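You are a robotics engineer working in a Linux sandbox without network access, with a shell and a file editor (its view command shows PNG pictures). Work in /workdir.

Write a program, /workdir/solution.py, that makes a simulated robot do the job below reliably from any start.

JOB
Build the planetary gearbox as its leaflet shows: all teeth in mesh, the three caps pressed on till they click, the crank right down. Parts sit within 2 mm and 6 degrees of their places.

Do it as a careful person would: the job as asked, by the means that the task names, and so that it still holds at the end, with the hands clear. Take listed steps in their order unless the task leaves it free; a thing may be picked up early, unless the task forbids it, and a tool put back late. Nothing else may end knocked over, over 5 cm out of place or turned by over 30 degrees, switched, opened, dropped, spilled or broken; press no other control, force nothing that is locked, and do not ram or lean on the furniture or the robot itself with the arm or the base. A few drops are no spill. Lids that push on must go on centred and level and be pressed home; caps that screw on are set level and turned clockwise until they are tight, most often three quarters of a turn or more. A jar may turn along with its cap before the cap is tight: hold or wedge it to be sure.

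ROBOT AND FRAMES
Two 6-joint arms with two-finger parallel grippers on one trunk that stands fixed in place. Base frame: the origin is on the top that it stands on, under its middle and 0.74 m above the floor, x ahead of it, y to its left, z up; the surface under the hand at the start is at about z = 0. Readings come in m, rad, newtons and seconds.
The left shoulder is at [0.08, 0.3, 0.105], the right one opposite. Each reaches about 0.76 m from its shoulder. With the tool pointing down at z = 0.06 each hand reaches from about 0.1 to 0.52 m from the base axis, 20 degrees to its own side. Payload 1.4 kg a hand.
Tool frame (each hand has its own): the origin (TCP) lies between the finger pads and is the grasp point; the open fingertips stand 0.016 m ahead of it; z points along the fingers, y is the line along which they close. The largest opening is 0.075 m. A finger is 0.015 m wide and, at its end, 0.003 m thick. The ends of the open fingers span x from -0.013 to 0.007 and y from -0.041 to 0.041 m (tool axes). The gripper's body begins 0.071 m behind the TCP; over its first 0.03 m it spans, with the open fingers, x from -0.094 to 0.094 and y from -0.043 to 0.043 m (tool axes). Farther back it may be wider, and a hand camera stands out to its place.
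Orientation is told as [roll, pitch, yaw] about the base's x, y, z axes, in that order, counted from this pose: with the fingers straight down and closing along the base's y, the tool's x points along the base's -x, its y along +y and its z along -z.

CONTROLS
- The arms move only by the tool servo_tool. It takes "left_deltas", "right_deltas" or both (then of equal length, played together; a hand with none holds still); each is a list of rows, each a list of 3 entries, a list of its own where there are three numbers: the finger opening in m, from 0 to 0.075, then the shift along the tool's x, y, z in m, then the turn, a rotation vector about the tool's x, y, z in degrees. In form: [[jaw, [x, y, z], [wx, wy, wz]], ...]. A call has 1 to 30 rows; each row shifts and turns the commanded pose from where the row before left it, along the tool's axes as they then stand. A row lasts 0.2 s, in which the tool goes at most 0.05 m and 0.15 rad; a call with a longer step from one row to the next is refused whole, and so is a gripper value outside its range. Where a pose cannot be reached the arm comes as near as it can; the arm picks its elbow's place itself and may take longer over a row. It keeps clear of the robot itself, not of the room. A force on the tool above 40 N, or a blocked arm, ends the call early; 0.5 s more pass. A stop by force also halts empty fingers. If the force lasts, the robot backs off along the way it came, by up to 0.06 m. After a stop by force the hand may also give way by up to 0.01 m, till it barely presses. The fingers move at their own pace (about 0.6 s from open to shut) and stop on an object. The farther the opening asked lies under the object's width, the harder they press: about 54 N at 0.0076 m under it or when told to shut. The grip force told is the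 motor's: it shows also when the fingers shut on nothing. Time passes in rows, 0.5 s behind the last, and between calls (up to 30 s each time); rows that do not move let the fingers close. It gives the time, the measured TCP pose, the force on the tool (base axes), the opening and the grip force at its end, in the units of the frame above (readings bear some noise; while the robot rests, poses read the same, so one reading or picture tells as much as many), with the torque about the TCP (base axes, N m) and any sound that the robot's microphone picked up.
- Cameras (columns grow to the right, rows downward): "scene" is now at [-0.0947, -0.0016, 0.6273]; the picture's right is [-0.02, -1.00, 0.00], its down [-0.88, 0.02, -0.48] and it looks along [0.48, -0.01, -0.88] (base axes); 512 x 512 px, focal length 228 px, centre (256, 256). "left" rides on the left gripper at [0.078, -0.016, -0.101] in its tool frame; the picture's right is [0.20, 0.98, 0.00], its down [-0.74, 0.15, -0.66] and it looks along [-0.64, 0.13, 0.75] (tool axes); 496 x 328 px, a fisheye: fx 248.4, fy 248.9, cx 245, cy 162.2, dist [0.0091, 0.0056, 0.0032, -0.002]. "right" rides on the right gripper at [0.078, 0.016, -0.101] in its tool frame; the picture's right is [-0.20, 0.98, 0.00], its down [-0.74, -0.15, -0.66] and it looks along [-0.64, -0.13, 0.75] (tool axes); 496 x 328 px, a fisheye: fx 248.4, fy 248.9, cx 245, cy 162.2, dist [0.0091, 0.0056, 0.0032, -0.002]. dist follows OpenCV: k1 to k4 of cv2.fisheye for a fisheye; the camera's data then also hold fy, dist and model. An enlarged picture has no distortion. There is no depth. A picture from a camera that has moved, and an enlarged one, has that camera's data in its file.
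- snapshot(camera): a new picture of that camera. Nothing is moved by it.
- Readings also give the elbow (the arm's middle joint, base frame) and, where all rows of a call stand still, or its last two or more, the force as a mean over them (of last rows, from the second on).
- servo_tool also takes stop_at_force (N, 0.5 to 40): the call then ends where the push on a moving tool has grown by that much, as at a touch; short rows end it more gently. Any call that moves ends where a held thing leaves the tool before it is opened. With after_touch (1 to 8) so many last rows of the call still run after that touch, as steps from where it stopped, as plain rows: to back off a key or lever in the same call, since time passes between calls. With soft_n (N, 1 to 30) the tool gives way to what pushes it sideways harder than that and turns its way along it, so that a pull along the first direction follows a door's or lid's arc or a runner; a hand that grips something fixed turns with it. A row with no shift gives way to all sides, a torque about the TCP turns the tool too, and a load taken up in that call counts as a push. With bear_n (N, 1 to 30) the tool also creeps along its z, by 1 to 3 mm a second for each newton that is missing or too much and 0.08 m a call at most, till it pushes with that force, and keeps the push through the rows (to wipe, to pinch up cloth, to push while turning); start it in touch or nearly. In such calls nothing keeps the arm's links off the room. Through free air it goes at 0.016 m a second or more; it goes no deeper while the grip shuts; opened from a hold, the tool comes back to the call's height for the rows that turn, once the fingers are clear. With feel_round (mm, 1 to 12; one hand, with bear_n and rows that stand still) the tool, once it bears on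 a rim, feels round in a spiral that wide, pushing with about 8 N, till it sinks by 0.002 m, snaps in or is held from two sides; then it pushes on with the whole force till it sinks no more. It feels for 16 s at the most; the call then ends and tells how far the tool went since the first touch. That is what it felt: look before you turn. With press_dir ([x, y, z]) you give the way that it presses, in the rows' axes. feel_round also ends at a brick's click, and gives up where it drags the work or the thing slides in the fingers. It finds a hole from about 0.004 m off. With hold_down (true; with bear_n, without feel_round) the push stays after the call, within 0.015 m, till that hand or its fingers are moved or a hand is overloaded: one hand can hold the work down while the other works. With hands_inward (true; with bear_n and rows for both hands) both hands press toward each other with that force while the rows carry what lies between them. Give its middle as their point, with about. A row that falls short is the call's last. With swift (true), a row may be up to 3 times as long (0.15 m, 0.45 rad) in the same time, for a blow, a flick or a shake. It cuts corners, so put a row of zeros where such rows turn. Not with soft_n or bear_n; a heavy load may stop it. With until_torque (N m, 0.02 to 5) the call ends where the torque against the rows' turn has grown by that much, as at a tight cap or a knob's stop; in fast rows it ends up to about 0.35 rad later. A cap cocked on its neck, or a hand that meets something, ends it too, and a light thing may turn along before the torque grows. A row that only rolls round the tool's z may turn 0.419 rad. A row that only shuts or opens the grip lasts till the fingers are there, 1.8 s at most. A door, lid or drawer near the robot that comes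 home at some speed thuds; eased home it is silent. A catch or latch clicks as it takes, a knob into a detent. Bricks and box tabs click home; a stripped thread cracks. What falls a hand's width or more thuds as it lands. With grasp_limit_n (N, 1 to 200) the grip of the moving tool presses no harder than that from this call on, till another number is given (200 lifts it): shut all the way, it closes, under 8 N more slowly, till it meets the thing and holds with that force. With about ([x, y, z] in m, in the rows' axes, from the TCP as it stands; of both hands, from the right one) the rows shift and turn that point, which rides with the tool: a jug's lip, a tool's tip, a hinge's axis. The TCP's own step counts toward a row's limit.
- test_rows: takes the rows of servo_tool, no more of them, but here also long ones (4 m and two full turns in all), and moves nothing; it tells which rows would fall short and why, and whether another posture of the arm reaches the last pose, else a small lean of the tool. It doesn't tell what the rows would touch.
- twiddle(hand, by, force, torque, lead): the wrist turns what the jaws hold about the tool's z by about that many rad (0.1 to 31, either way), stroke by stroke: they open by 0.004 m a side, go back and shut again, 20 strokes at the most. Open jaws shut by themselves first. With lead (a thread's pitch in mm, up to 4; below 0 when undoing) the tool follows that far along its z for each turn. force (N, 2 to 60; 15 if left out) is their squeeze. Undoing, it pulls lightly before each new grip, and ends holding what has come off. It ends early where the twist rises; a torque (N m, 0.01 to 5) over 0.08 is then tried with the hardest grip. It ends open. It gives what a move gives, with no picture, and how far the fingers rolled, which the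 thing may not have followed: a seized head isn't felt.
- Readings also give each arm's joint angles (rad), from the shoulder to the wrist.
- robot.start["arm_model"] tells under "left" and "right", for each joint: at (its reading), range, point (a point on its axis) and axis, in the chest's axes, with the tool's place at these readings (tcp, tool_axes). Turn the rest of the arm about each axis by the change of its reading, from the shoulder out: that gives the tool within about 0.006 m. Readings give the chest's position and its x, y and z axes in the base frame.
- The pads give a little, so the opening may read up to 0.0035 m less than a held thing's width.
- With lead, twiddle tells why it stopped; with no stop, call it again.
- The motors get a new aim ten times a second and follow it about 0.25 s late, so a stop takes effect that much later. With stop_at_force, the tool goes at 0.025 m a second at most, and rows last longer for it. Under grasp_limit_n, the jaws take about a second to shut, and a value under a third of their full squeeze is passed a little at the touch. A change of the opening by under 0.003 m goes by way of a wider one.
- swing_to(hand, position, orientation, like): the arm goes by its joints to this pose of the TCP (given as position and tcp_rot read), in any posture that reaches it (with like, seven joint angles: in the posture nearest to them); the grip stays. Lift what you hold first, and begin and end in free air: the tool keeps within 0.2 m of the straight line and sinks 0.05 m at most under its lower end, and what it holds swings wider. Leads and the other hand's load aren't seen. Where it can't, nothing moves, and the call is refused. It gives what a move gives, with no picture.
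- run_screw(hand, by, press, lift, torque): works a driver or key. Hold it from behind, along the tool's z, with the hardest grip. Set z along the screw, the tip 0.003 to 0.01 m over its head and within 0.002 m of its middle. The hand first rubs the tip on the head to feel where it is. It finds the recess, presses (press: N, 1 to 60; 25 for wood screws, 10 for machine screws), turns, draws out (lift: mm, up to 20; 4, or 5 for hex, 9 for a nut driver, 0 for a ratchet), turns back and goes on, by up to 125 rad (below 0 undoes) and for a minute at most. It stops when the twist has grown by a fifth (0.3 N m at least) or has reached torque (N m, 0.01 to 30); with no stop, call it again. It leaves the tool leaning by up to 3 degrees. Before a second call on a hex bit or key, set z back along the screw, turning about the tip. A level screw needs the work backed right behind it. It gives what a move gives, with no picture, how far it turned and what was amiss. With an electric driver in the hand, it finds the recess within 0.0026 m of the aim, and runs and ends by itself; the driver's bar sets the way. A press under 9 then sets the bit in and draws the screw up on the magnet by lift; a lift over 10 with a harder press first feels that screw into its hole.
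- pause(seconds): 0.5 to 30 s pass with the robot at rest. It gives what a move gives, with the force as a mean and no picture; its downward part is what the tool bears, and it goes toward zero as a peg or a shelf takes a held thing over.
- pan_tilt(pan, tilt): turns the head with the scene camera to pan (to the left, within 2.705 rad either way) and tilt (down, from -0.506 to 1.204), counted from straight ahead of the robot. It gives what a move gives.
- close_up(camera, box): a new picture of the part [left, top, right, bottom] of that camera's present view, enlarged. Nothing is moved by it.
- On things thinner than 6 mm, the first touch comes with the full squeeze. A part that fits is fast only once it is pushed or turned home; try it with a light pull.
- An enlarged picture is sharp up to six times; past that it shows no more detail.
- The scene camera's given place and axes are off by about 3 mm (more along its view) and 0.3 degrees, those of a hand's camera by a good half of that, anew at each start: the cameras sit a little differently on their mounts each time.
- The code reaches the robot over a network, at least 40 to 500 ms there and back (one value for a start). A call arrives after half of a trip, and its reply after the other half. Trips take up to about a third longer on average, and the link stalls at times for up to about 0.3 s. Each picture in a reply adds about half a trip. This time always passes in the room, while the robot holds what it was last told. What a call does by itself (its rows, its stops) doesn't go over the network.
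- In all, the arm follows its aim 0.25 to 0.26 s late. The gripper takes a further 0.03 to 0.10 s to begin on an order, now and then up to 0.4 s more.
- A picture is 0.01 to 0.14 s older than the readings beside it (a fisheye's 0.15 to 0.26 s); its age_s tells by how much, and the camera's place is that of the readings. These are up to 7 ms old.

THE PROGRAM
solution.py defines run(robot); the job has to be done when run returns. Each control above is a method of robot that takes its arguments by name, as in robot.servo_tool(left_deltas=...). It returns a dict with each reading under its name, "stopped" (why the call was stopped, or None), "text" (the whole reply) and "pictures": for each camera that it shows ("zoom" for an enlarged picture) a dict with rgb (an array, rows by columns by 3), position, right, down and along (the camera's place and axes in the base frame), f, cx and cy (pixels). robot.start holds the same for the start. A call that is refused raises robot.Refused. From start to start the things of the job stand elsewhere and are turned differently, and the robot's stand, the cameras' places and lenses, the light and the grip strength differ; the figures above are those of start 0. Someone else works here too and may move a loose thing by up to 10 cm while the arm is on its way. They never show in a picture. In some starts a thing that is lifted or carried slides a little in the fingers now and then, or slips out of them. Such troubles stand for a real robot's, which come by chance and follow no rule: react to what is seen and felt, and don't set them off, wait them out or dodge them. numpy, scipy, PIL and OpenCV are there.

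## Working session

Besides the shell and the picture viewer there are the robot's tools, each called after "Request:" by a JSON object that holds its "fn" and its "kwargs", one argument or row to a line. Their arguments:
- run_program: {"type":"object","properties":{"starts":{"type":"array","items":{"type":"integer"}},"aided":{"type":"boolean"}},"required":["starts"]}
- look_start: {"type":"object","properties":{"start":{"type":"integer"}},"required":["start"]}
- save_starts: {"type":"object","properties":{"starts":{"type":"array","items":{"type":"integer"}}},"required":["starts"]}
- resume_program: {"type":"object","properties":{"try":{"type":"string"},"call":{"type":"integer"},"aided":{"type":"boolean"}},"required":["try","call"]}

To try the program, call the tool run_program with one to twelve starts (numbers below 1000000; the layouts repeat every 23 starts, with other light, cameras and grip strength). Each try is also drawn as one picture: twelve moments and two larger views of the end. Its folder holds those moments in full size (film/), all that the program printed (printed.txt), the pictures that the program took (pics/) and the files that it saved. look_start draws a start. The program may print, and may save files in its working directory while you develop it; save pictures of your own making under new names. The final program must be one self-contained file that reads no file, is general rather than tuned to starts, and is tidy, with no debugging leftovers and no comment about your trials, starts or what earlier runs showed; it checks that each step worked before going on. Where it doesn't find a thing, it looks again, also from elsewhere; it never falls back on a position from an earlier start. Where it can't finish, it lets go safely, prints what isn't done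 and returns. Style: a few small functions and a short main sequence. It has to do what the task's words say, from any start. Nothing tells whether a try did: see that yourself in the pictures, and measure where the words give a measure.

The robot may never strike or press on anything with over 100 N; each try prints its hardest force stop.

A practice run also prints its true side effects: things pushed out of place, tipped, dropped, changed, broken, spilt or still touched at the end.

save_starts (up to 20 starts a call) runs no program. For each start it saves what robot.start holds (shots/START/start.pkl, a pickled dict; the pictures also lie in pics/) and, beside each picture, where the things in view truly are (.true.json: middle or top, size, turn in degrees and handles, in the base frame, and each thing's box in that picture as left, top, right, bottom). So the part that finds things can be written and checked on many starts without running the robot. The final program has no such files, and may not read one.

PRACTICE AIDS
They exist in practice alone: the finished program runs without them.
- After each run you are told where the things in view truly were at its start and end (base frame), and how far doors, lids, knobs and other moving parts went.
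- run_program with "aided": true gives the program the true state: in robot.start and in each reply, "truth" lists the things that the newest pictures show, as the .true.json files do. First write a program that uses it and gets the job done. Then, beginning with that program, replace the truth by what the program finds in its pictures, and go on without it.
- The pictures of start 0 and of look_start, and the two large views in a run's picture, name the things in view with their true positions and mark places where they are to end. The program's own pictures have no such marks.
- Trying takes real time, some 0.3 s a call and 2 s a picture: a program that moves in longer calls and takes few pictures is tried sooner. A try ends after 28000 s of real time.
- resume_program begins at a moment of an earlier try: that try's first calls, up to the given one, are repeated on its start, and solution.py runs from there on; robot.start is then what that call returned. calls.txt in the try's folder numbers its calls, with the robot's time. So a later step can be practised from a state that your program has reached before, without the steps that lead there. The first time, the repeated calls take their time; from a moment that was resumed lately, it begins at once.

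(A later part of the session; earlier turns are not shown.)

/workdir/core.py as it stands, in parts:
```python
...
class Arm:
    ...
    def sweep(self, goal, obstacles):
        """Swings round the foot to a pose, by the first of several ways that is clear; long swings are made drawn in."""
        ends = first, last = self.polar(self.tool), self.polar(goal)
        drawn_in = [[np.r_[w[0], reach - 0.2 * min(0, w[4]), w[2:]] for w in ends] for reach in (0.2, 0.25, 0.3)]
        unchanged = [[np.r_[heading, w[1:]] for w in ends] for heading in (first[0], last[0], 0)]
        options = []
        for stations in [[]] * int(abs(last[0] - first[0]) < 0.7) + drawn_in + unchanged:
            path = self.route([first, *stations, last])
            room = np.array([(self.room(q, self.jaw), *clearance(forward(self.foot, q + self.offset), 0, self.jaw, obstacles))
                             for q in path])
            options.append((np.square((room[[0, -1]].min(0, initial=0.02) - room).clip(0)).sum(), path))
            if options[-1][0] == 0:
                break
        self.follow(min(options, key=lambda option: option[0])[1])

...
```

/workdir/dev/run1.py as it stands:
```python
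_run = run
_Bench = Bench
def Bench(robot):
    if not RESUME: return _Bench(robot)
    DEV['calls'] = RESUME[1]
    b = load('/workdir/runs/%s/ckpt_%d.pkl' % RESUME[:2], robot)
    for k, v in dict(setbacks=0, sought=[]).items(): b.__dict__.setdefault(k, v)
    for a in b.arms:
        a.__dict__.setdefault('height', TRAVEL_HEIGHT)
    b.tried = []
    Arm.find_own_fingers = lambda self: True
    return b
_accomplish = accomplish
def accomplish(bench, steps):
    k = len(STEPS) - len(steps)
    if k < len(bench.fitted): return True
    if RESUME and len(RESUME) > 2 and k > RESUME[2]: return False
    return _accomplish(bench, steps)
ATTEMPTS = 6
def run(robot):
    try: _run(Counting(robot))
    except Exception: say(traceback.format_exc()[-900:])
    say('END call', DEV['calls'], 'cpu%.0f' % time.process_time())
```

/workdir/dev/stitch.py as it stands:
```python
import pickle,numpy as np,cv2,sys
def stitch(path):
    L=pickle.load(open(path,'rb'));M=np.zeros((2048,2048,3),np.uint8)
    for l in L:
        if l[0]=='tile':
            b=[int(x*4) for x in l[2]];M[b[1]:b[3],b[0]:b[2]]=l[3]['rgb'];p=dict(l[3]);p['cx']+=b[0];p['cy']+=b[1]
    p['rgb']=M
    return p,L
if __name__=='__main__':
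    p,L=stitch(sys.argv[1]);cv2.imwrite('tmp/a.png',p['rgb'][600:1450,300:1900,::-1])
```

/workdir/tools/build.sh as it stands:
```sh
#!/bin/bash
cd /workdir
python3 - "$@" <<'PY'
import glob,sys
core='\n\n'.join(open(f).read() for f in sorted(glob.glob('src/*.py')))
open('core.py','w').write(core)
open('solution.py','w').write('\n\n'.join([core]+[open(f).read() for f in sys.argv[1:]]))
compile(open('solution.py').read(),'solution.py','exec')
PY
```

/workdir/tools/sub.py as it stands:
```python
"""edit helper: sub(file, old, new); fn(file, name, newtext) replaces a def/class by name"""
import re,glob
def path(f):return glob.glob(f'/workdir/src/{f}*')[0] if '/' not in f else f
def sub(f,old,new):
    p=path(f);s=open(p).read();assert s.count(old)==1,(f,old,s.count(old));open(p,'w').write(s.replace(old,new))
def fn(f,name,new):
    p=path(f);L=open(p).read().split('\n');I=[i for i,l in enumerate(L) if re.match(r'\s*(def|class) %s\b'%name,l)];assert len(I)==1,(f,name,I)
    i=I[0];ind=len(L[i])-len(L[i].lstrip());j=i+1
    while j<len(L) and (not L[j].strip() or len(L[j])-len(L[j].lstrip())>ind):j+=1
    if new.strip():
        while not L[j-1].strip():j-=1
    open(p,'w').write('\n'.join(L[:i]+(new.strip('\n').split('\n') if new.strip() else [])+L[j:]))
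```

```bash
cd /workdir && cat src/65_steps.py src/70_plan.py src/80_take.py
```

```text
# ---------------------------------------------------------------- the leaflet's steps

POSTS = [frame(apply(rz(TAU / 4 + k * TAU / 3), (33.75 * MM, 0, 0))) for k in range(3)]


def bearing_of(pose):
    return np.arctan2(pose[1, 3], pose[0, 3])


def past_post(pose):
    """How far a hexagon's nearest corner is turned past a post."""
    return wrap(yaw(pose) - TAU / 4, TAU / 6)


class Step:
    """One part to fit, at a height on the base (mm). Its gates are the heights above that at which it enters
    something, each with how well it has to be aimed; it is let go at a height, or pressed with some forces (N)."""

    def __init__(self, kind, height, gates, let_go=0.0, post=frame(), presses=()):
        self.kind, self.seat, self.let_go, self.presses = kind, raised(post, height * MM), let_go * MM, presses
        self.gates, self.entry = np.array(gates) * MM, gates[0][0] * MM
        self.meets = {PLANET: RING, SUN: PLANET, CRANK: SUN}.get(kind)

    def places(self, bench):
        """All poses in which the part sits right: its teeth in the gaps of those already fitted, and the sun's
        hexagon and the crank pointing at a post, so that a cap keeps the crank from drooping."""
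        def fitted(kind):
            return [inv(bench.base.pose) @ part.pose for part in bench.fitted if part.kind is kind]

        seat, count = self.seat, self.kind.repeats or 24
        if self.kind is PLANET:
            ring = fitted(RING)[0]
            outward = bearing_of(seat - ring)
            seat = seat @ rz(outward + (42 * (yaw(ring) - outward) + np.pi) / 15)
        elif self.kind is SUN:
            phases = [27 * bearing_of(planet) - 15 * yaw(planet) for planet in fitted(PLANET)]
            seat, count = seat @ rz(TAU / 4 + np.angle(np.exp(1j * np.array(phases)).sum()) / 12), 6
        elif self.kind is CRANK:
            sun = fitted(SUN)[0]
            seat, count = frame((*apply(sun, 0.05 * UP)[:2], 0)) @ seat @ rz(TAU / 4 + past_post(sun)), 3
        return [bench.base.pose @ seat @ rz(k * TAU / count) for k in range(count)]

    def nearest_place(self, bench, pose):
        return min(self.places(bench), key=lambda place: abs(yaw(inv(place) @ pose)))

    def miss(self, bench, part):
        return twist(inv(self.nearest_place(bench, part.pose)) @ part.pose)


STEPS = [Step(BEARING, 8.7, [(3, 0.35)]),
         Step(RING, 16.2, [(5.9, 0.7)]),
         *[Step(PLANET, 16.4, [(28.6, 1.6), (14.2, 0.6)], 7.1, post) for post in POSTS],
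         Step(SUN, 9.4, [(14.2, 0.5)]),
         Step(CARRIER, 31.4, [(32, 2), (20, 0.6)], 0.5),
         *[Step(CAP, 36.6, [(8.6, 0.5)], 0, post, (17, 22, 28, 34)) for post in POSTS],
         Step(CRANK, 51.5, [(12, 0.6)], presses=(8,))]
# ---------------------------------------------------------------- choosing an arm and a grasp

Grasp = namedtuple("Grasp", "pose width cost")
Move = namedtuple("Move", "cost arm grasp goal", defaults=[None] * 3)
SPREAD, RELEASE, CRAMPED = 12 * MM, 6 * MM, 100
JOINT_MARGIN = np.array([0.05, 0.05, 0.15, 0.03, 0.1, 0.15])
BODY_CORNERS = np.array([(x, y, -71) for x in (-94, 94) for y in (-45, 45)]) * MM


def grasps(part):
    """Tool poses, in a part's axes, that hold it with the hand coming from above."""
    for point, heading, depth, width, spare in part.kind.holds:
        upright = frame(point * MM) @ rz(heading)
        if abs((part.pose @ upright)[2, 1]) > 0.35:
            continue
        for lean in np.arange(-180, 180, 10 if tilt(part.pose) < 1 else 5) * DEG:
            tip = np.array([1 - 3 * np.sin(2 * lean), 0, 15.7 - depth + min(2.5, depth) * abs(np.sin(2 * lean))]) * MM
            pose = upright @ ry(lean) @ FINGERS_DOWN @ frame(-tip)
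            if (part.pose @ pose)[2, 2] < -0.7:
                hidden = apply(inv(pose), part.kind.middle)[0] < -0.024
                slant = np.sin(min(abs(lean), TAU / 4)) / depth
                yield Grasp(pose, width * MM, 100 * slant**2 + 2 * hidden + CRAMPED * spare)


def strain(arm, tool, width, opening, obstacles, span=(0, 0.012)):
    """How awkward it is to work between two heights over a tool pose; infinite if joints or obstacles forbid it."""
    low, high = (arm.solve(raised(tool, height)) for height in span)
    leeway = (np.array([low - LOWEST, high - LOWEST, HIGHEST - low, HIGHEST - high]) / JOINT_MARGIN).min()
    if leeway < -1:
        return np.inf
    room = min(arm.room(low, opening), arm.room(high, opening))
    fingers, body = clearance(tool, width, opening, obstacles)
    body = min(body, apply(tool, BODY_CORNERS)[:, 2].min() - 3 * MM)
    if fingers < -5 * MM or body < 0 or room < -0.02:
        return np.inf
    beside = clearance(raised(tool, 2 * MM), width, opening, obstacles)[0]
    tight = np.array([3 - beside / (2.5 * MM), 2 - body / 0.015, 6 - room / (5 * MM)]).clip(0)
    return (CRAMPED * (leeway < 1 or fingers < 0 or body < 6 * MM or room < 3 * MM) + tight @ tight + 4 * max(0, 0.9 - high[2])
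            + (low[5] / 1.8)**4 + 2 * (1 - tool[2, 2]**2) + 20 * tool[2, 1]**2)


def nearby(points, pose):
    return points[norm(points[:, :2] - pose[:2, 3], axis=1) < 0.11 + points[:, 2].clip(0, 0.15)]


def ways_to_take(bench, part, obstacles):
    """Moves that take a part, the best first; cramped ones only if there are no others. Those like one that failed
    rank lower."""
    points, moves = nearby(obstacles, part.pose), []
    failed = [(arm, T) for arm, T in bench.tried if norm(T[:3, 3] - part.middle) < part.kind.radius + 0.03]
    for grasp in grasps(part):
        if grasp.cost >= CRAMPED and any(move.cost < CRAMPED for move in moves):
            break
        tool = part.pose @ grasp.pose
        for arm in bench.arms:
            cost = grasp.cost + strain(arm, tool, grasp.width, grasp.width + SPREAD, points)
            shunned = sum(1 + 4 * (norm(T - tool) < 0.5) for other, T in failed if other is arm)
            if cost < np.inf:
                way = min(0.7, 1.4 * norm((arm.tool - tool)[:2]))
                moves.append(Move(cost + shunned * (1 + cost / 20) + way, arm, grasp))
    return sorted([move for move in moves if move.cost < CRAMPED] or moves, key=lambda move: move.cost)


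def direct_move(bench, ways, step, obstacles, limit=CRAMPED):
    """The best of some ways to hold a part in which it can be put in its place, if there is one."""
    goals, best, known = step.places(bench), Move(limit), {}
    points, span = nearby(obstacles, goals[0]), (-0.035 * bool(step.presses), step.entry - step.let_go + 3 * MM)
    for cost, arm, grasp, _ in ways:
        for goal in goals if cost < best.cost else ():
            tool = raised(goal, step.let_go + MM) @ grasp.pose
            key = arm, tuple(np.round(tool[:3], 2).flat)
            if key not in known:
                known[key] = 1.5 * strain(arm, tool, grasp.width, grasp.width + RELEASE, points, span)
            if cost + known[key] < best.cost:
                best = Move(cost + known[key], arm, grasp, goal)
    return best if best.arm else None


def vacant_spots(bench, part, arm):
    """Free places on the table for a part, within reach of this arm and of the one nearest to the base."""
    free = bench.vacant[::20, ::20] - part.kind.radius
    cells, free = np.argwhere(free > 0.012) * 20 * MM + TABLE_CORNER, free[free > 0.012]
    room = KDTree(bench.obstacles(part)[:, :2]).query(cells)[0] - part.kind.radius
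    for peg in bench.pegs:
        room = np.minimum(room, norm(cells - peg[:2], axis=1) - 0.1 - part.kind.radius)
    fitter = min(bench.arms, key=lambda a: abs(norm(a.foot - bench.base.middle) - 0.3))
    cost = 0.2 * norm(cells - part.middle[:2], axis=1) + 2 * (0.04 - room).clip(0) + (0.1 - free).clip(0)
    cost += sum((abs(norm(cells - a.foot[:2], axis=1) - 0.3) - 0.08).clip(0) for a in (arm, fitter))
    return [cells[k] for k in np.argsort(cost) if room[k] > 0.01 and cells[k, 0] > 0.14][:16:2]


def ways_to_right(part, takes):
    """Ways to take a part, each with an attitude that the hand can lean it to and in which it falls upright."""
    ways = []
    for move in takes:
        poses = [ry(lean * DEG) @ FINGERS_DOWN @ inv(move.grasp.pose) for lean in range(-50, 51, 2)]
        amiss = abs(np.array([tilt(T) for T in poses]) - part.kind.rest_tilt) / DEG
        best = np.argmin(amiss + 0.6 * (abs(np.arange(-50, 51, 2)) / 40)**10)
        if amiss[best] < (10 if part.kind.rest_tilt else 30) or tilt(part.pose) > 135 * DEG:
            ways.append((move._replace(cost=move.cost + amiss[best]), poses[best]))
    return sorted(ways, key=lambda way: way[0].cost)


def laid_down(kind, move, attitude, where, obstacles):
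    """A move that ends with the part resting on the table in some attitude."""
    foot = np.r_[apply(attitude, kind.middle)[:2], apply(attitude, kind.mesh.vertices)[:, 2].min()]
    goal, width = where @ frame(-foot) @ attitude, move.grasp.width
    return move._replace(goal=goal, cost=move.cost + strain(move.arm, goal @ move.grasp.pose, width, width + SPREAD, obstacles))


def detour_move(bench, part, takes, step):
    """The best way to put a part down elsewhere, or more upright, so that it can be taken anew."""
    kind, points, moves = part.kind, bench.obstacles(part), []
    righting = ways_to_right(part, takes)
    ways = righting or [(move, part.pose) for move in takes]
    for arm in bench.arms:
        own = [way for way in ways if way[0].arm is arm][:4]
        for spot in vacant_spots(bench, part, arm) if own else ():
            near = nearby(points, frame((*spot, 0)))
            for where in (frame((*spot, 0)) @ rz(k * TAU / 12) for k in range(12)):
                moves.append(min((laid_down(kind, *way, where, near) for way in own), key=lambda move: move.cost))
    moves = sorted((move for move in moves if move.cost < np.inf), key=lambda move: move.cost)
    if not moves:
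        raise Trouble(f"no way to take the {kind.name}")

    def whole_cost(move):
        after = Part(kind, move.goal)
        anew = ways_to_take(bench, after, points)
        sequels = [direct_move(bench, anew[:8], step, points)] if righting else [m for m, _ in ways_to_right(after, anew)]
        return move.cost + min([CRAMPED] + [sequel.cost for sequel in sequels if sequel])

    return min((moves[k] for k in np.unique(np.geomspace(1, len(moves), 30).astype(int)) - 1), key=whole_cost)


def best_move(bench, part, step):
    points = bench.obstacles(part)
    takes = ways_to_take(bench, part, points)
    return direct_move(bench, takes, step, points) or detour_move(bench, part, takes, step)
# ---------------------------------------------------------------- taking a part

def spot(bench, arm, part):
    """Finds a loose part under the hand."""
    for margin in (0.025, 0.12):
        plan = Plan(arm.look(part.points, margin))
        found = [Part(part.kind, f.pose) for f in find(part.kind, plan, bench.screens(arm, part), part.points[:, 2].min())]
        found = [new for new in found if bench.is_new(new, plan.view, part)]
        if found:
            new = min(found, key=lambda new: norm(new.middle - part.middle))
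            part.floor = part.floor if norm(new.middle - part.middle) < 0.03 else None
            part.pose = new.pose
            if part.floor is not None:
                part.pose = arm.level_by(part) @ part.pose
            return
    raise Trouble(f"the {part.kind.name} is gone")


def go_to(bench, part, step):
    """Brings the best arm above a part and gives the move, planned on what its hand camera sees."""
    arm = None
    bench.sought.append(part.middle)
    for _ in range(5):
        move = best_move(bench, part, step)
        tool = part.pose @ move.grasp.pose
        way = between(move.arm.tool, move.arm.lookout(tool))
        if move.arm is arm and norm(way[:2]) < 0.04 and abs(way[5]) < 0.6:
            return move
        arm, move.arm.jaw, move.arm.height = move.arm, OPEN, TRAVEL_HEIGHT
        bench.tried.append((arm, tool))
        bench.approach(arm, tool)
        spot(bench, arm, part)
        bench.tried.pop()
    bench.tried.append((arm, tool))
    raise Trouble(f"no hand gets above the {part.kind.name}")


def take(bench, arm, part, grasp):
    """Steers the open fingers round a part and grips it."""
    arm.jaw, planned, target = grasp.width + SPREAD, part.pose, part.pose @ grasp.pose
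    bench.tried.append((arm, target))
    above = part.points[:, 2].max() - target[2, 3] + 0.022
    for height, tolerance in ((above, 2.5 * MM), (0, max(0.9 * MM, 0.05 * part.kind.radius))):
        for _ in range(4):
            arm.settle(raised(target, height), 0.7 * tolerance)
            part.pose = bench.track(arm, part, arm.look(part.points, 8 * MM), 8 * MM)
            if tilt(inv(planned) @ part.pose) > 12 * DEG:
                raise Trouble(f"the {part.kind.name} has tipped")
            target = part.pose @ rz(yaw(inv(part.pose) @ planned)) @ grasp.pose
            note("reach", twist(inv(target) @ arm.tool), arm)
            if norm(between(arm.tool, raised(target, height))[:3]) < min(1.3 * tolerance, height + 1.3 * MM):
                break
    bench.loose.remove(part)
    bench.hold, part.floor, arm.clicked = Hold(bench, arm, part, grasp, inv(target) @ part.pose), None, False
    arm.set_jaw(grasp.width - 8 * MM)
    bench.hold.check()


class Hold:
    """A part in a hand, with the number of tries left to fit it from this grip."""

    def __init__(self, bench, arm, part, grasp, in_hand):
        self.bench, self.arm, self.part, self.width, self.in_hand = bench, arm, part, grasp.width, in_hand
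        self.tries = 2 if grasp.cost < CRAMPED else 0

    def lift(self):
        self.arm.move(raised(self.arm.tool, 0.014), 4 * MM, free=False)
        self.arm.rise()
        self.check()

    def is_lost(self):
        return self.arm.gap < self.width - 5.5 * MM

    def check(self):
        self.part.pose = self.arm.tool @ self.in_hand
        if self.is_lost():
            raise Trouble(f"the {self.part.kind.name} is not in the hand")

    @property
    def point(self):
        return (self.arm.tool @ self.in_hand)[:3, 3]

    def ways(self):
        return [Move(0, self.arm, Grasp(inv(self.in_hand), self.width, 0))]

    def tool_for(self, pose):
        return pose @ inv(self.in_hand)

    def miss(self, place):
        """Shift and turn of the part from a place on the base."""
        return twist(inv(self.bench.base.pose @ place) @ self.part.pose)

    def see_part(self):
        """Measures the part in the hand, and sets the travel height by how far it hangs down."""
        arm, part = self.arm, self.part
        self.check()
        arm.height = TRAVEL_HEIGHT + 0.7 * part.kind.radius
        seen = self.bench.track(arm, part, arm.look(part.points, 10 * MM), 6 * MM)
        spin = yaw(inv(part.pose) @ seen)
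        part.pose = seen @ rz(wrap(spin, part.kind.pitch) - spin)
        self.in_hand = inv(arm.tool) @ part.pose
        arm.height = max(TRAVEL_HEIGHT, 0.068 + arm.tool[2, 3] - part.points[:, 2].min())

    def see_both(self, within=6 * MM):
        """Measures the part in the hand and the base under it."""
        before = self.in_hand
        self.see_part()
        if tilt(inv(before) @ self.in_hand) > 12 * DEG:
            raise Trouble(f"the {self.part.kind.name} has swung in the fingers")
        self.bench.see_base(self.arm, within, [self.part])
        self.check()

    def let_go(self, opening):
        self.bench.hold = None
        self.bench.loose.append(self.part)
        self.arm.set_jaw(self.width + opening)
        self.arm.move(raised(self.arm.tool, 0.012), 5 * MM, free=False)
```

```bash
cd /workdir && cat src/85_place.py src/90_main.py; cat dev/t25.py
```

```text
# ---------------------------------------------------------------- putting it in its place

ENTERED = 1.3 * MM


def put_down(hold, step):
    """Lowers the held part till the table holds it back, to be taken anew."""
    arm, goal = hold.arm, detour_move(hold.bench, hold.part, hold.ways(), step).goal
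    hold.bench.approach(arm, hold.tool_for(goal))
    with suppress(Trouble):
        hold.see_part()
    for height in np.array([52, 41, 30, 19, 8, -3]) * MM:
        tool = hold.tool_for(raised(goal, height))
        arm.move(tool, 0.015 if height > 0.05 else 3 * MM, free=False)
        if arm.tool[2, 3] > tool[2, 3] + 7 * MM and height < 0.05:
            break
    hold.check()
    hold.let_go(SPREAD)


def bring(hold, step, goal):
    """Carries the held part over the base, the crank at first beside the hexagon that it would hide; gives the
    part's place on the base, in step with the teeth as they now stand."""
    bench, arm = hold.bench, hold.arm
    place = inv(bench.base.pose) @ goal
    beside = frame((0, 0.028 * arm.sign * (step.kind is CRANK), 0))
    bench.approach(arm, hold.tool_for(goal) @ beside)
    hold.see_both(0.05)
    if step.meets:
        bench.see_fitted(arm, step.meets, [hold.part])
    place = inv(bench.base.pose) @ step.nearest_place(bench, bench.base.pose @ place)
    arm.move(hold.tool_for(raised(bench.base.pose @ place, step.entry + 0.01)))
    hold.see_both()
    return place


def take_aim(hold, gate, tolerance):
    """Hovers just above a gate, so that a dip of the shoulder leads into it."""
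    bench, arm, kind = hold.bench, hold.arm, hold.part.kind
    for k in range(7):
        miss = hold.miss(gate)
        note("aim", miss, arm)
        if miss[2] < -ENTERED:
            return
        slant = norm(miss[3:5])
        if 0.6 * MM + slant * kind.radius < miss[2] < 7 * MM and norm(miss[:2]) < 3.5 * MM and slant < 1.5 * DEG:
            J, spin = arm.motion(hold.point), -miss[5] * (kind.repeats and abs(miss[5]) > 0.7 * DEG)
            way = (bench.base.pose @ gate)[:3, 3] - hold.point - spin * J[:3, 5]
            wrist = solve(J[:3, [1, 3, 4]], way)[1:]
            if norm(J[:2, 3:5] @ wrist) < tolerance * (1 + k / 6) and not spin:
                return
            arm.trim_wrist(np.r_[wrist, spin], np.r_[0.65 * tolerance / norm(J[:2, 3:5], axis=0), 5e-3])
        else:
            arm.settle(hold.tool_for(bench.base.pose @ raised(gate, 4 * MM)), 1.8 * MM)
        hold.see_both()


def thread(hold, gate, tolerance):
    """Dips the held part through a gate; where it meets the rim it is rocked, then lifted and aimed a little aside."""
    def entered():
        hold.see_both()
        note("dip", hold.miss(gate), hold.arm)
        return hold.miss(gate)[2] < -ENTERED

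    for k in range(7):
        take_aim(hold, gate @ frame(apply(rz(2.4 * k), (0.3 * MM * np.sqrt(max(0, k - 1)), 0, 0))), tolerance)
        hold.arm.dip(hold.point, hold.miss(gate)[2] + 4 * MM)
        if entered():
            return
        hold.arm.bear(hold.point, 5, 0.02)
        if entered():
            return
        hold.arm.dip(hold.point, -4 * MM)
        hold.see_both()
    raise Trouble(f"the {hold.part.kind.name} does not go in")


def lower(hold, place, forces):
    """Slides the held part down to a place, rocking it where it sticks."""
    for force in forces:
        miss = hold.miss(place)
        if miss[2] < MM and norm(miss[:2]) < 1.3 * MM:
            break
        if force and miss[2] > MM:
            hold.arm.bear(hold.point, force, 0.018)
        hold.arm.move(hold.tool_for(hold.bench.base.pose @ raised(place, -1.5 * MM)), 2 * MM, free=False)
        hold.see_both()
        note("lower", hold.miss(place), hold.arm)


def seat(hold, step):
    """Lowers a part that has entered, presses it ever harder till it clicks if it needs that, and lets go."""
    place = inv(hold.bench.base.pose) @ step.nearest_place(hold.bench, hold.part.pose)
    if step.kind is CRANK:
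        place = place @ rz(-past_post(place))
    try:
        lower(hold, raised(place, step.let_go), (0,) if step.kind is CAP else (0, 5, 8))
        for force in step.presses:
            if not hold.arm.clicked:
                hold.arm.bear(hold.point, force)
    finally:
        hold.let_go(RELEASE)


def inspect(bench, arm, part, step):
    """Whether a part that was let go sits in its place."""
    arm.jaw, on_base = OPEN, inv(bench.base.pose) @ raised(part.pose, -step.let_go)
    arm.move(raised(arm.tool, max(0.045, part.points[:, 2].max()) + 0.022 - arm.tool[2, 3]))
    bench.see_base(arm, 6 * MM, [part])
    part.pose = bench.base.pose @ on_base
    part.pose = bench.track(arm, part, arm.look(part.points, 14 * MM), 8 * MM)
    miss = step.miss(bench, part)
    note("sits", miss, arm)
    height, slant = 2.5 if arm.clicked else 1.6, 5.5 if part.kind in (SUN, CRANK) else 3.5
    return norm(miss[:2]) < 1.8 * MM and miss[2] < height * MM and norm(miss[3:5]) < slant * DEG


def is_threaded(hold, step):
    """Whether a part that has to be pressed home is on its post already, so that it must not be pulled at."""
    if not step.presses or norm(step.miss(hold.bench, hold.part)[:2]) > 0.015:
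        return False
    hold.see_both(0.015)
    miss = step.miss(hold.bench, hold.part)
    return norm(miss[:2]) < 2.5 * MM and miss[2] < step.entry - ENTERED


def deliver(hold, step):
    """Threads the held part into its place; where that cannot be done from this grip, it is put down instead."""
    hold.lift()
    if hold.tries:
        hold.tries -= 1
        hold.see_part()
        move = direct_move(hold.bench, hold.ways(), step, hold.bench.obstacles(), np.inf)
        if move:
            place = bring(hold, step, move.goal)
            for height, tolerance in step.gates:
                thread(hold, raised(place, height), tolerance)
            return True
    put_down(hold, step)
    return False
# ---------------------------------------------------------------- the job

ATTEMPTS = 12


def attempt(bench, step):
    """One go at a step; true if its part now sits in its place."""
    if not bench.hold:
        part = bench.nearest(step.kind)
        move = go_to(bench, part, step)
        take(bench, move.arm, part, move.grasp)
    hold = bench.hold
    if not (is_threaded(hold, step) or deliver(hold, step)):
        return False
    seat(hold, step)
    if not inspect(bench, hold.arm, hold.part, step):
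        return False
    bench.loose.remove(hold.part)
    bench.fitted.append(hold.part)
    return True


def accomplish(bench, steps):
    """Works at the first of the steps till its part sits. After any trouble the loose parts are sought anew."""
    bench.setbacks, bench.tried, bench.sought, troubled = 0, [], [], False
    for _ in range(ATTEMPTS):
        try:
            if troubled or not bench.nearest(steps[0].kind):
                bench.survey([step.kind for step in steps])
            troubled = False
            if attempt(bench, steps[0]):
                return True
        except (Trouble, bench.robot.Refused) as trouble:
            print(f"Fitting the {steps[0].kind.name}: {trouble}.")
            bench.setbacks, troubled = bench.setbacks + 1, True
    return False


def withdraw(bench, steps):
    """Puts down what is still held and takes the hands clear."""
    if bench.hold and not bench.hold.is_lost():
        with suppress(Trouble, bench.robot.Refused):
            put_down(bench.hold, steps[0])
    for arm in bench.arms:
        with suppress(Trouble, bench.robot.Refused):
            bench.park(arm)


def run(robot):
    bench, steps = Bench(robot), list(STEPS)
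    for arm in bench.arms:
        arm.find_own_fingers()
    while steps and accomplish(bench, steps):
        steps.pop(0)
    withdraw(bench, steps)
    print("Not fitted: " + ", ".join(step.kind.name for step in steps) if steps else "The gearbox is built.")
from common import *
b=checkpoint('024_start55');rng=np.random.default_rng(0);bad=0;n=0
for x,y in [(x,y) for x in np.arange(-.06,.1,.03) for y in (-.17,-.14,-.11,-.08,.08,.11,.14,.17)]:
    part=Part(PLANET,frame((x,y,0)));W=ways_to_take(b,part,np.zeros((0,3)))
    for w in [w for w in W if w.cost<140][:9:3]:
        a=w.arm;tool=part.pose@w.grasp.pose;Lk=a.lookout(tool);a.q=np.r_[PARKING[0][a.side],1.45,0,0];got=[];a.jaw=OPEN
        a.follow=got.extend;a.sweep(Lk,np.zeros((0,3)));r=[a.room(q,OPEN) for q in got];n+=1
        if min(r)<.004:bad+=1;print('%.2f %.2f'%(x,y),a.side,round(w.cost),'room %.0f at %d/%d'%(min(r)*1e3,np.argmin(r),len(r)),got[np.argmin(r)],got[-1],'%.0f'%(r[-1]*1e3))
print(bad,n)
```

```bash
cd /workdir && export OMP_NUM_THREADS=1 OPENBLAS_NUM_THREADS=1 && tools/build.sh && cat dev/common.py && time python3 dev/t25.py 2>&1 | tail -40
```

```text
import sys;sys.path[:0]=['/workdir','/workdir/dev']
from core import *
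import pickle,json,time,glob
from stitch import stitch
from vis import save
np.set_printoptions(precision=2,suppress=True,linewidth=200)
NAMES={'gearbox base':'base','red-sealed bearing':'bearing','ring gear':'ring','planet gear':'planet','sun gear':'sun','three-armed carrier':'carrier','post cap':'cap','crank':'crank'}
def truth(start):
    out=[]
    for t in json.load(open(f'/workdir/shots/{start%23}/pics/000_scene.true.json'))['things']:
        if t['name'] in NAMES:
            k=NAMES[t['name']];T=frame([*t['centre'][:2],max(0,t['foot_top_z'][0])])@rz(t['yaw']*DEG)
            if k=='crank':T=T@frame((-.022,0,0))
            if k=='carrier':T=T@frame((0,-.013,0))
            out.append((k,T,t['tilt']))
    return out
def overlay(view,items,scale=1.5,others=(),gamma=1):
    im=cv2.resize((255*(view.rgb/255)**gamma).astype(np.uint8),None,fx=scale,fy=scale,interpolation=cv2.INTER_CUBIC)
    for k,(m,T) in enumerate(items):
        P,n,_=m.outline(T,view,[x for j,x in enumerate(items) if j!=k]+list(others))
        for u in (view.project(T,P)+0.5)*scale-0.5:
            cv2.circle(im,tuple(int(x) for x in np.round(u*16)),9,[(0,255,0),(0,255,255),(255,0,255)][k%3],-1,cv2.LINE_AA,4)
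    return im
def read_tool(reply, side):
    R = Rotation.from_euler("xyz", reply[side + "_tcp_rot"]).as_matrix()
    return frame(reply[side + "_position"], R) @ FINGERS_DOWN

KINDS={k.name:k for k in (BASE,BEARING,RING,PLANET,SUN,CARRIER,CAP,CRANK)}
def looks(run):
    out=[]
    with open(f'/workdir/runs/{run}/looks.pkl','rb') as f:
        while True:
            try: out.append(pickle.load(f))
            except Exception: break
    return {l['n']:l for l in out}
def views_of(l):
    return [View(dict(rgb=cv2.imdecode(p,1),f=f,cx=c[0]+.5,cy=c[1]+.5),T,cast) for p,f,c,T,cast in l['views']]
def screens_of(l):
    return [(finger_mesh(l['gap']),l['tool'])]+[(KINDS[n].mesh,T) for n,T in l['others'] if norm(T[:3,3]-l['guess'][:3,3])<.2]
def pic(path):
    d=json.load(open(path.replace('.png','.json')));d['rgb']=cv2.imread(path)[...,::-1].copy()
    return d
def moves(run):
    out=[]
    with open(f'/workdir/runs/{run}/moves.pkl','rb') as f:
        while True:
            try: out.append(pickle.load(f))
            except Exception: break
    return out
def ints(v):return ' '.join('%4d'%round(x) for x in v)
def panoramas(run):
    """stitched scene views of a run, in order"""
    out=[];last=-9
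    for f in sorted(glob.glob(f'/workdir/runs/{run}/pics/*_zoom.json'),key=lambda f:int(f.split('/')[-1].split('_')[0])):
        d=json.load(open(f));n=int(f.split('/')[-1].split('_')[0])
        if d['position'][2]<0.55:continue
        if not out or any((t['cx'],t['cy'])==(d['cx'],d['cy']) for t in out[-1]):out.append([])
        last=n;out[-1].append(pic(f.replace('.json','.png')))
    V=[]
    for tiles in out:
        rgb=np.zeros((2048,2048,3),np.uint8)
        for t in tiles:
            i,j=(int(round((1024-t[k])/512))*512 for k in('cx','cy'));rgb[j:j+512,i:i+512]=t['rgb'];w=dict(t,rgb=rgb,cx=t['cx']+i,cy=t['cy']+j)
        V.append(View(w,camera_pose(w),colour_cast(rgb)))
    return V
class Fake:
    def __init__(s,start):s.start=pickle.load(open(f'/workdir/shots/{start%23}/start.pkl','rb'))
    def test_rows(s,**k):return dict(text='')
def checkpoint(run,call=None):
    import core
    fs=sorted(glob.glob(f'/workdir/runs/{run}/ckpt_*.pkl'),key=lambda f:int(f.split('_')[-1][:-4]))
    u=pickle.Unpickler(open(fs[-1] if call is None else f'/workdir/runs/{run}/ckpt_{call}.pkl','rb'))
    u.persistent_load=lambda s:None if s=='r' else KINDS[s[1:]] if s[0]=='k' else getattr(core,s[1:])
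    b=u.load();b.__dict__.setdefault('sought',[]);b.tried=[t for t in b.tried if len(t)==2];[a.__dict__.setdefault('height',TRAVEL_HEIGHT) for a in b.arms];return b
-0.06 -0.17 right 0 room 4 at 51/56 [ 2.   -0.24  2.09  1.32 -0.05 -0.75] [ 2.16 -0.24  2.09  1.32 -0.05 -0.75] 13
-0.06 -0.17 right 1 room -7 at 47/55 [ 1.95 -0.1   2.02  1.42 -0.02 -0.13] [ 2.39 -0.1   2.02  1.42 -0.02 -0.13] 24
-0.06 -0.14 right 1 room -28 at 45/51 [ 2.11 -0.1   1.98  1.29 -0.05  0.3 ] [ 2.37 -0.1   1.98  1.29 -0.05  0.3 ] 23
-0.06 -0.14 right 1 room -15 at 49/57 [ 1.94 -0.16  2.03  1.3  -0.05  0.89] [ 2.41 -0.16  2.03  1.3  -0.05  0.89] 52
-0.06 -0.14 right 1 room -33 at 39/52 [ 1.89  0.24  1.64  1.44 -0.05  0.06] [ 2.4   0.07  1.86  1.42 -0.06  0.06] 22
-0.06 -0.11 right 1 room -7 at 40/52 [ 1.92 -0.19  2.04  1.32 -0.05  1.03] [ 2.34 -0.11  1.99  1.3  -0.05  1.17] 32
-0.06 -0.11 right 1 room -21 at 39/52 [ 1.92 -0.11  2.    1.35 -0.18  0.9 ] [ 2.44 -0.03  1.95  1.34 -0.2   1.06] 42
-0.06 -0.08 right 2 room -4 at 38/51 [ 1.88 -0.18  2.06  1.33 -0.2   1.1 ] [ 2.38 -0.02  1.94  1.29 -0.22  1.33] 33
-0.06 -0.08 right 6 room -22 at 48/53 [ 2.21 -0.3   2.18  1.   -0.7  -1.09] [ 2.39 -0.3   2.18  1.   -0.7  -1.09] 19
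-0.06 -0.08 right 7 room -4 at 43/52 [ 2.29 -0.14  2.04  1.39 -0.71 -1.68] [ 2.47 -0.05  1.97  1.37 -0.74 -1.73] 15
-0.06 0.08 left 2 room -1 at 25/37 [-1.85 -0.18  2.11  1.29  0.25 -1.02] [-2.47 -0.08  2.08  1.25  0.31 -1.38] 50
-0.06 0.11 left 1 room -6 at 28/38 [-1.92 -0.19  2.06  1.31 -0.03 -0.81] [-2.28 -0.11  2.01  1.29 -0.03 -0.94] 29
-0.06 0.11 left 1 room -17 at 30/38 [-2.08 -0.15  2.04  1.3  -0.03 -0.5 ] [-2.27 -0.1   2.01  1.29 -0.03 -0.54] 12
-0.06 0.11 left 1 room -23 at 28/38 [-2.01 -0.1   2.02  1.36  0.09 -0.72] [-2.37 -0.    1.95  1.36  0.1  -0.85] 40
-0.06 0.14 left 1 room -18 at 33/39 [-2.06 -0.15  2.04  1.29 -0.03 -0.5 ] [-2.31 -0.15  2.04  1.29 -0.03 -0.5 ] 25
-0.06 0.14 left 1 room 3 at 38/46 [-1.93 -0.22  2.11  1.31 -0.03 -1.04] [-2.4  -0.22  2.11  1.31 -0.03 -1.04] 61
-0.06 0.17 left 1 room 4 at 34/40 [-1.96 -0.23  2.11  1.31 -0.03  0.43] [-2.2  -0.23  2.11  1.31 -0.03  0.43] 27
-0.06 0.17 left 1 room 4 at 33/40 [-1.9  -0.22  2.1   1.31 -0.03  0.27] [-2.24 -0.22  2.1   1.31 -0.03  0.27] 22
-0.03 -0.17 right 1 room -1 at 48/55 [ 2.09 -0.16  2.07  1.41 -0.15  0.62] [ 2.46 -0.16  2.07  1.41 -0.15  0.62] 46
-0.03 -0.17 right 2 room -34 at 47/53 [ 2.09  0.05  1.94  1.51 -0.08  0.11] [ 2.35  0.05  1.94  1.51 -0.08  0.11] 23
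-0.03 -0.14 right 1 room -8 at 47/52 [ 2.06 -0.19  2.05  1.31 -0.05  0.64] [ 2.24 -0.19  2.05  1.31 -0.05  0.64] 19
-0.03 -0.08 right 9 room -12 at 58/65 [ 2.01 -0.25  2.2   1.18 -0.4   1.72] [ 2.42 -0.25  2.2   1.18 -0.4   1.72] 37
-0.03 -0.08 right 16 room -1 at 41/50 [ 2.23 -0.19  2.14  1.26 -0.38  1.39] [ 2.42 -0.15  2.12  1.23 -0.4   1.5 ] 29
-0.03 0.14 left 1 room -20 at 33/38 [-2.11 -0.05  2.    1.41  0.02 -0.31] [-2.28 -0.05  2.    1.41  0.02 -0.31] 14
-0.03 0.14 left 1 room -1 at 36/43 [-1.99 -0.17  2.1   1.37  0.1  -0.84] [-2.38 -0.17  2.1   1.37  0.1  -0.84] 47
-0.03 0.17 left 2 room -15 at 33/41 [-1.99 -0.05  2.07  1.48  0.14 -0.5 ] [-2.49 -0.05  2.07  1.48  0.14 -0.5 ] 33
-0.03 0.17 left 3 room -27 at 33/39 [-2.07  0.02  2.    1.51  0.06 -0.25] [-2.34  0.02  2.    1.51  0.06 -0.25] 31
0.00 -0.17 right 2 room -21 at 45/51 [ 2.01 -0.02  2.02  1.5  -0.17  0.37] [ 2.28 -0.02  2.02  1.5  -0.17  0.37] 23
0.00 -0.17 right 6 room -14 at 46/53 [ 1.98 -0.06  2.06  1.49 -0.21  0.49] [ 2.36 -0.06  2.06  1.49 -0.21  0.49] 35
0.00 -0.14 right 2 room -25 at 48/55 [ 1.95 -0.04  2.03  1.45 -0.28  0.71] [ 2.35 -0.04  2.03  1.45 -0.28  0.71] 48
0.00 0.14 left 4 room -22 at 33/39 [-1.96 -0.01  2.03  1.47  0.15 -0.54] [-2.24 -0.01  2.03  1.47  0.15 -0.54] 21
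0.00 0.17 left 9 room 2 at 33/39 [-2.05 -0.07  2.12  1.5   0.15 -0.23] [-2.32 -0.07  2.12  1.5   0.15 -0.23] 22
0.00 0.17 left 12 room -9 at 33/38 [-2.07 -0.05  2.08  1.5   0.09 -0.34] [-2.24 -0.05  2.08  1.5   0.09 -0.34] 23
0.03 -0.11 left 3 room -6 at 34/38 [-1.61  0.36  1.46  1.18  0.26  0.98] [-1.73  0.36  1.46  1.18  0.26  0.98] 13
34 140
real	0m16.117s
user	0m15.892s
sys	0m0.080s
```

```bash
cd /workdir && export OMP_NUM_THREADS=1 OPENBLAS_NUM_THREADS=1 && python3 - <<'E'
import sys;sys.path.insert(0,'tools')
from sub import *
sub('55',"for reach in (0.2, 0.25, 0.3)]","for reach in (0.2, 0.25, 0.3, 0.16)]")
E
tools/build.sh && time python3 dev/t25.py 2>&1 | tail -22
```

```text
-0.06 -0.17 right 1 room -7 at 47/55 [ 1.95 -0.1   2.02  1.42 -0.02 -0.13] [ 2.39 -0.1   2.02  1.42 -0.02 -0.13] 24
-0.06 -0.14 right 1 room -12 at 45/55 [ 2.15 -0.1   2.01  1.42 -0.06  0.06] [ 2.4   0.07  1.86  1.42 -0.06  0.06] 22
-0.06 -0.08 right 6 room -21 at 43/52 [ 2.18 -0.31  2.18  1.03 -0.67 -1.05] [ 2.39 -0.3   2.18  1.   -0.7  -1.09] 19
-0.03 -0.17 right 1 room -1 at 48/55 [ 2.09 -0.16  2.07  1.41 -0.15  0.62] [ 2.46 -0.16  2.07  1.41 -0.15  0.62] 46
-0.03 -0.17 right 2 room -34 at 47/53 [ 2.09  0.05  1.94  1.51 -0.08  0.11] [ 2.35  0.05  1.94  1.51 -0.08  0.11] 23
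-0.03 0.14 left 1 room -1 at 31/39 [-2.09 -0.15  2.07  1.41  0.02 -0.28] [-2.28 -0.05  2.    1.41  0.02 -0.31] 14
-0.03 0.17 left 2 room -7 at 28/39 [-1.98 -0.09  2.05  1.47  0.13 -0.41] [-2.49 -0.05  2.07  1.48  0.14 -0.5 ] 33
-0.03 0.17 left 3 room -22 at 30/39 [-2.05 -0.01  2.    1.5   0.06 -0.22] [-2.34  0.02  2.    1.51  0.06 -0.25] 31
0.00 -0.17 right 2 room -21 at 45/51 [ 2.01 -0.02  2.02  1.5  -0.17  0.37] [ 2.28 -0.02  2.02  1.5  -0.17  0.37] 23
0.00 -0.17 right 6 room -14 at 46/53 [ 1.98 -0.06  2.06  1.49 -0.21  0.49] [ 2.36 -0.06  2.06  1.49 -0.21  0.49] 35
0.00 -0.14 right 2 room -11 at 40/51 [ 1.99 -0.1   2.06  1.45 -0.26  0.63] [ 2.35 -0.04  2.03  1.45 -0.28  0.71] 48
0.00 0.14 left 4 room -11 at 29/37 [-2.04 -0.08  2.07  1.47  0.14 -0.48] [-2.24 -0.01  2.03  1.47  0.15 -0.54] 21
0.00 0.17 left 9 room 2 at 33/39 [-2.05 -0.07  2.12  1.5   0.15 -0.23] [-2.32 -0.07  2.12  1.5   0.15 -0.23] 22
0.00 0.17 left 12 room -9 at 33/38 [-2.07 -0.05  2.08  1.5   0.09 -0.34] [-2.24 -0.05  2.08  1.5   0.09 -0.34] 23
0.03 -0.11 left 3 room -6 at 34/38 [-1.61  0.36  1.46  1.18  0.26  0.98] [-1.73  0.36  1.46  1.18  0.26  0.98] 13
15 140
real	0m16.013s
user	0m15.934s
sys	0m0.051s
```

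```bash
cd /workdir && tools/build.sh dev/log.py dev/resume.py dev/run1.py && cat dev/resume.py && cp -r src tmp/src_025
```

```text
RESUME = None
```

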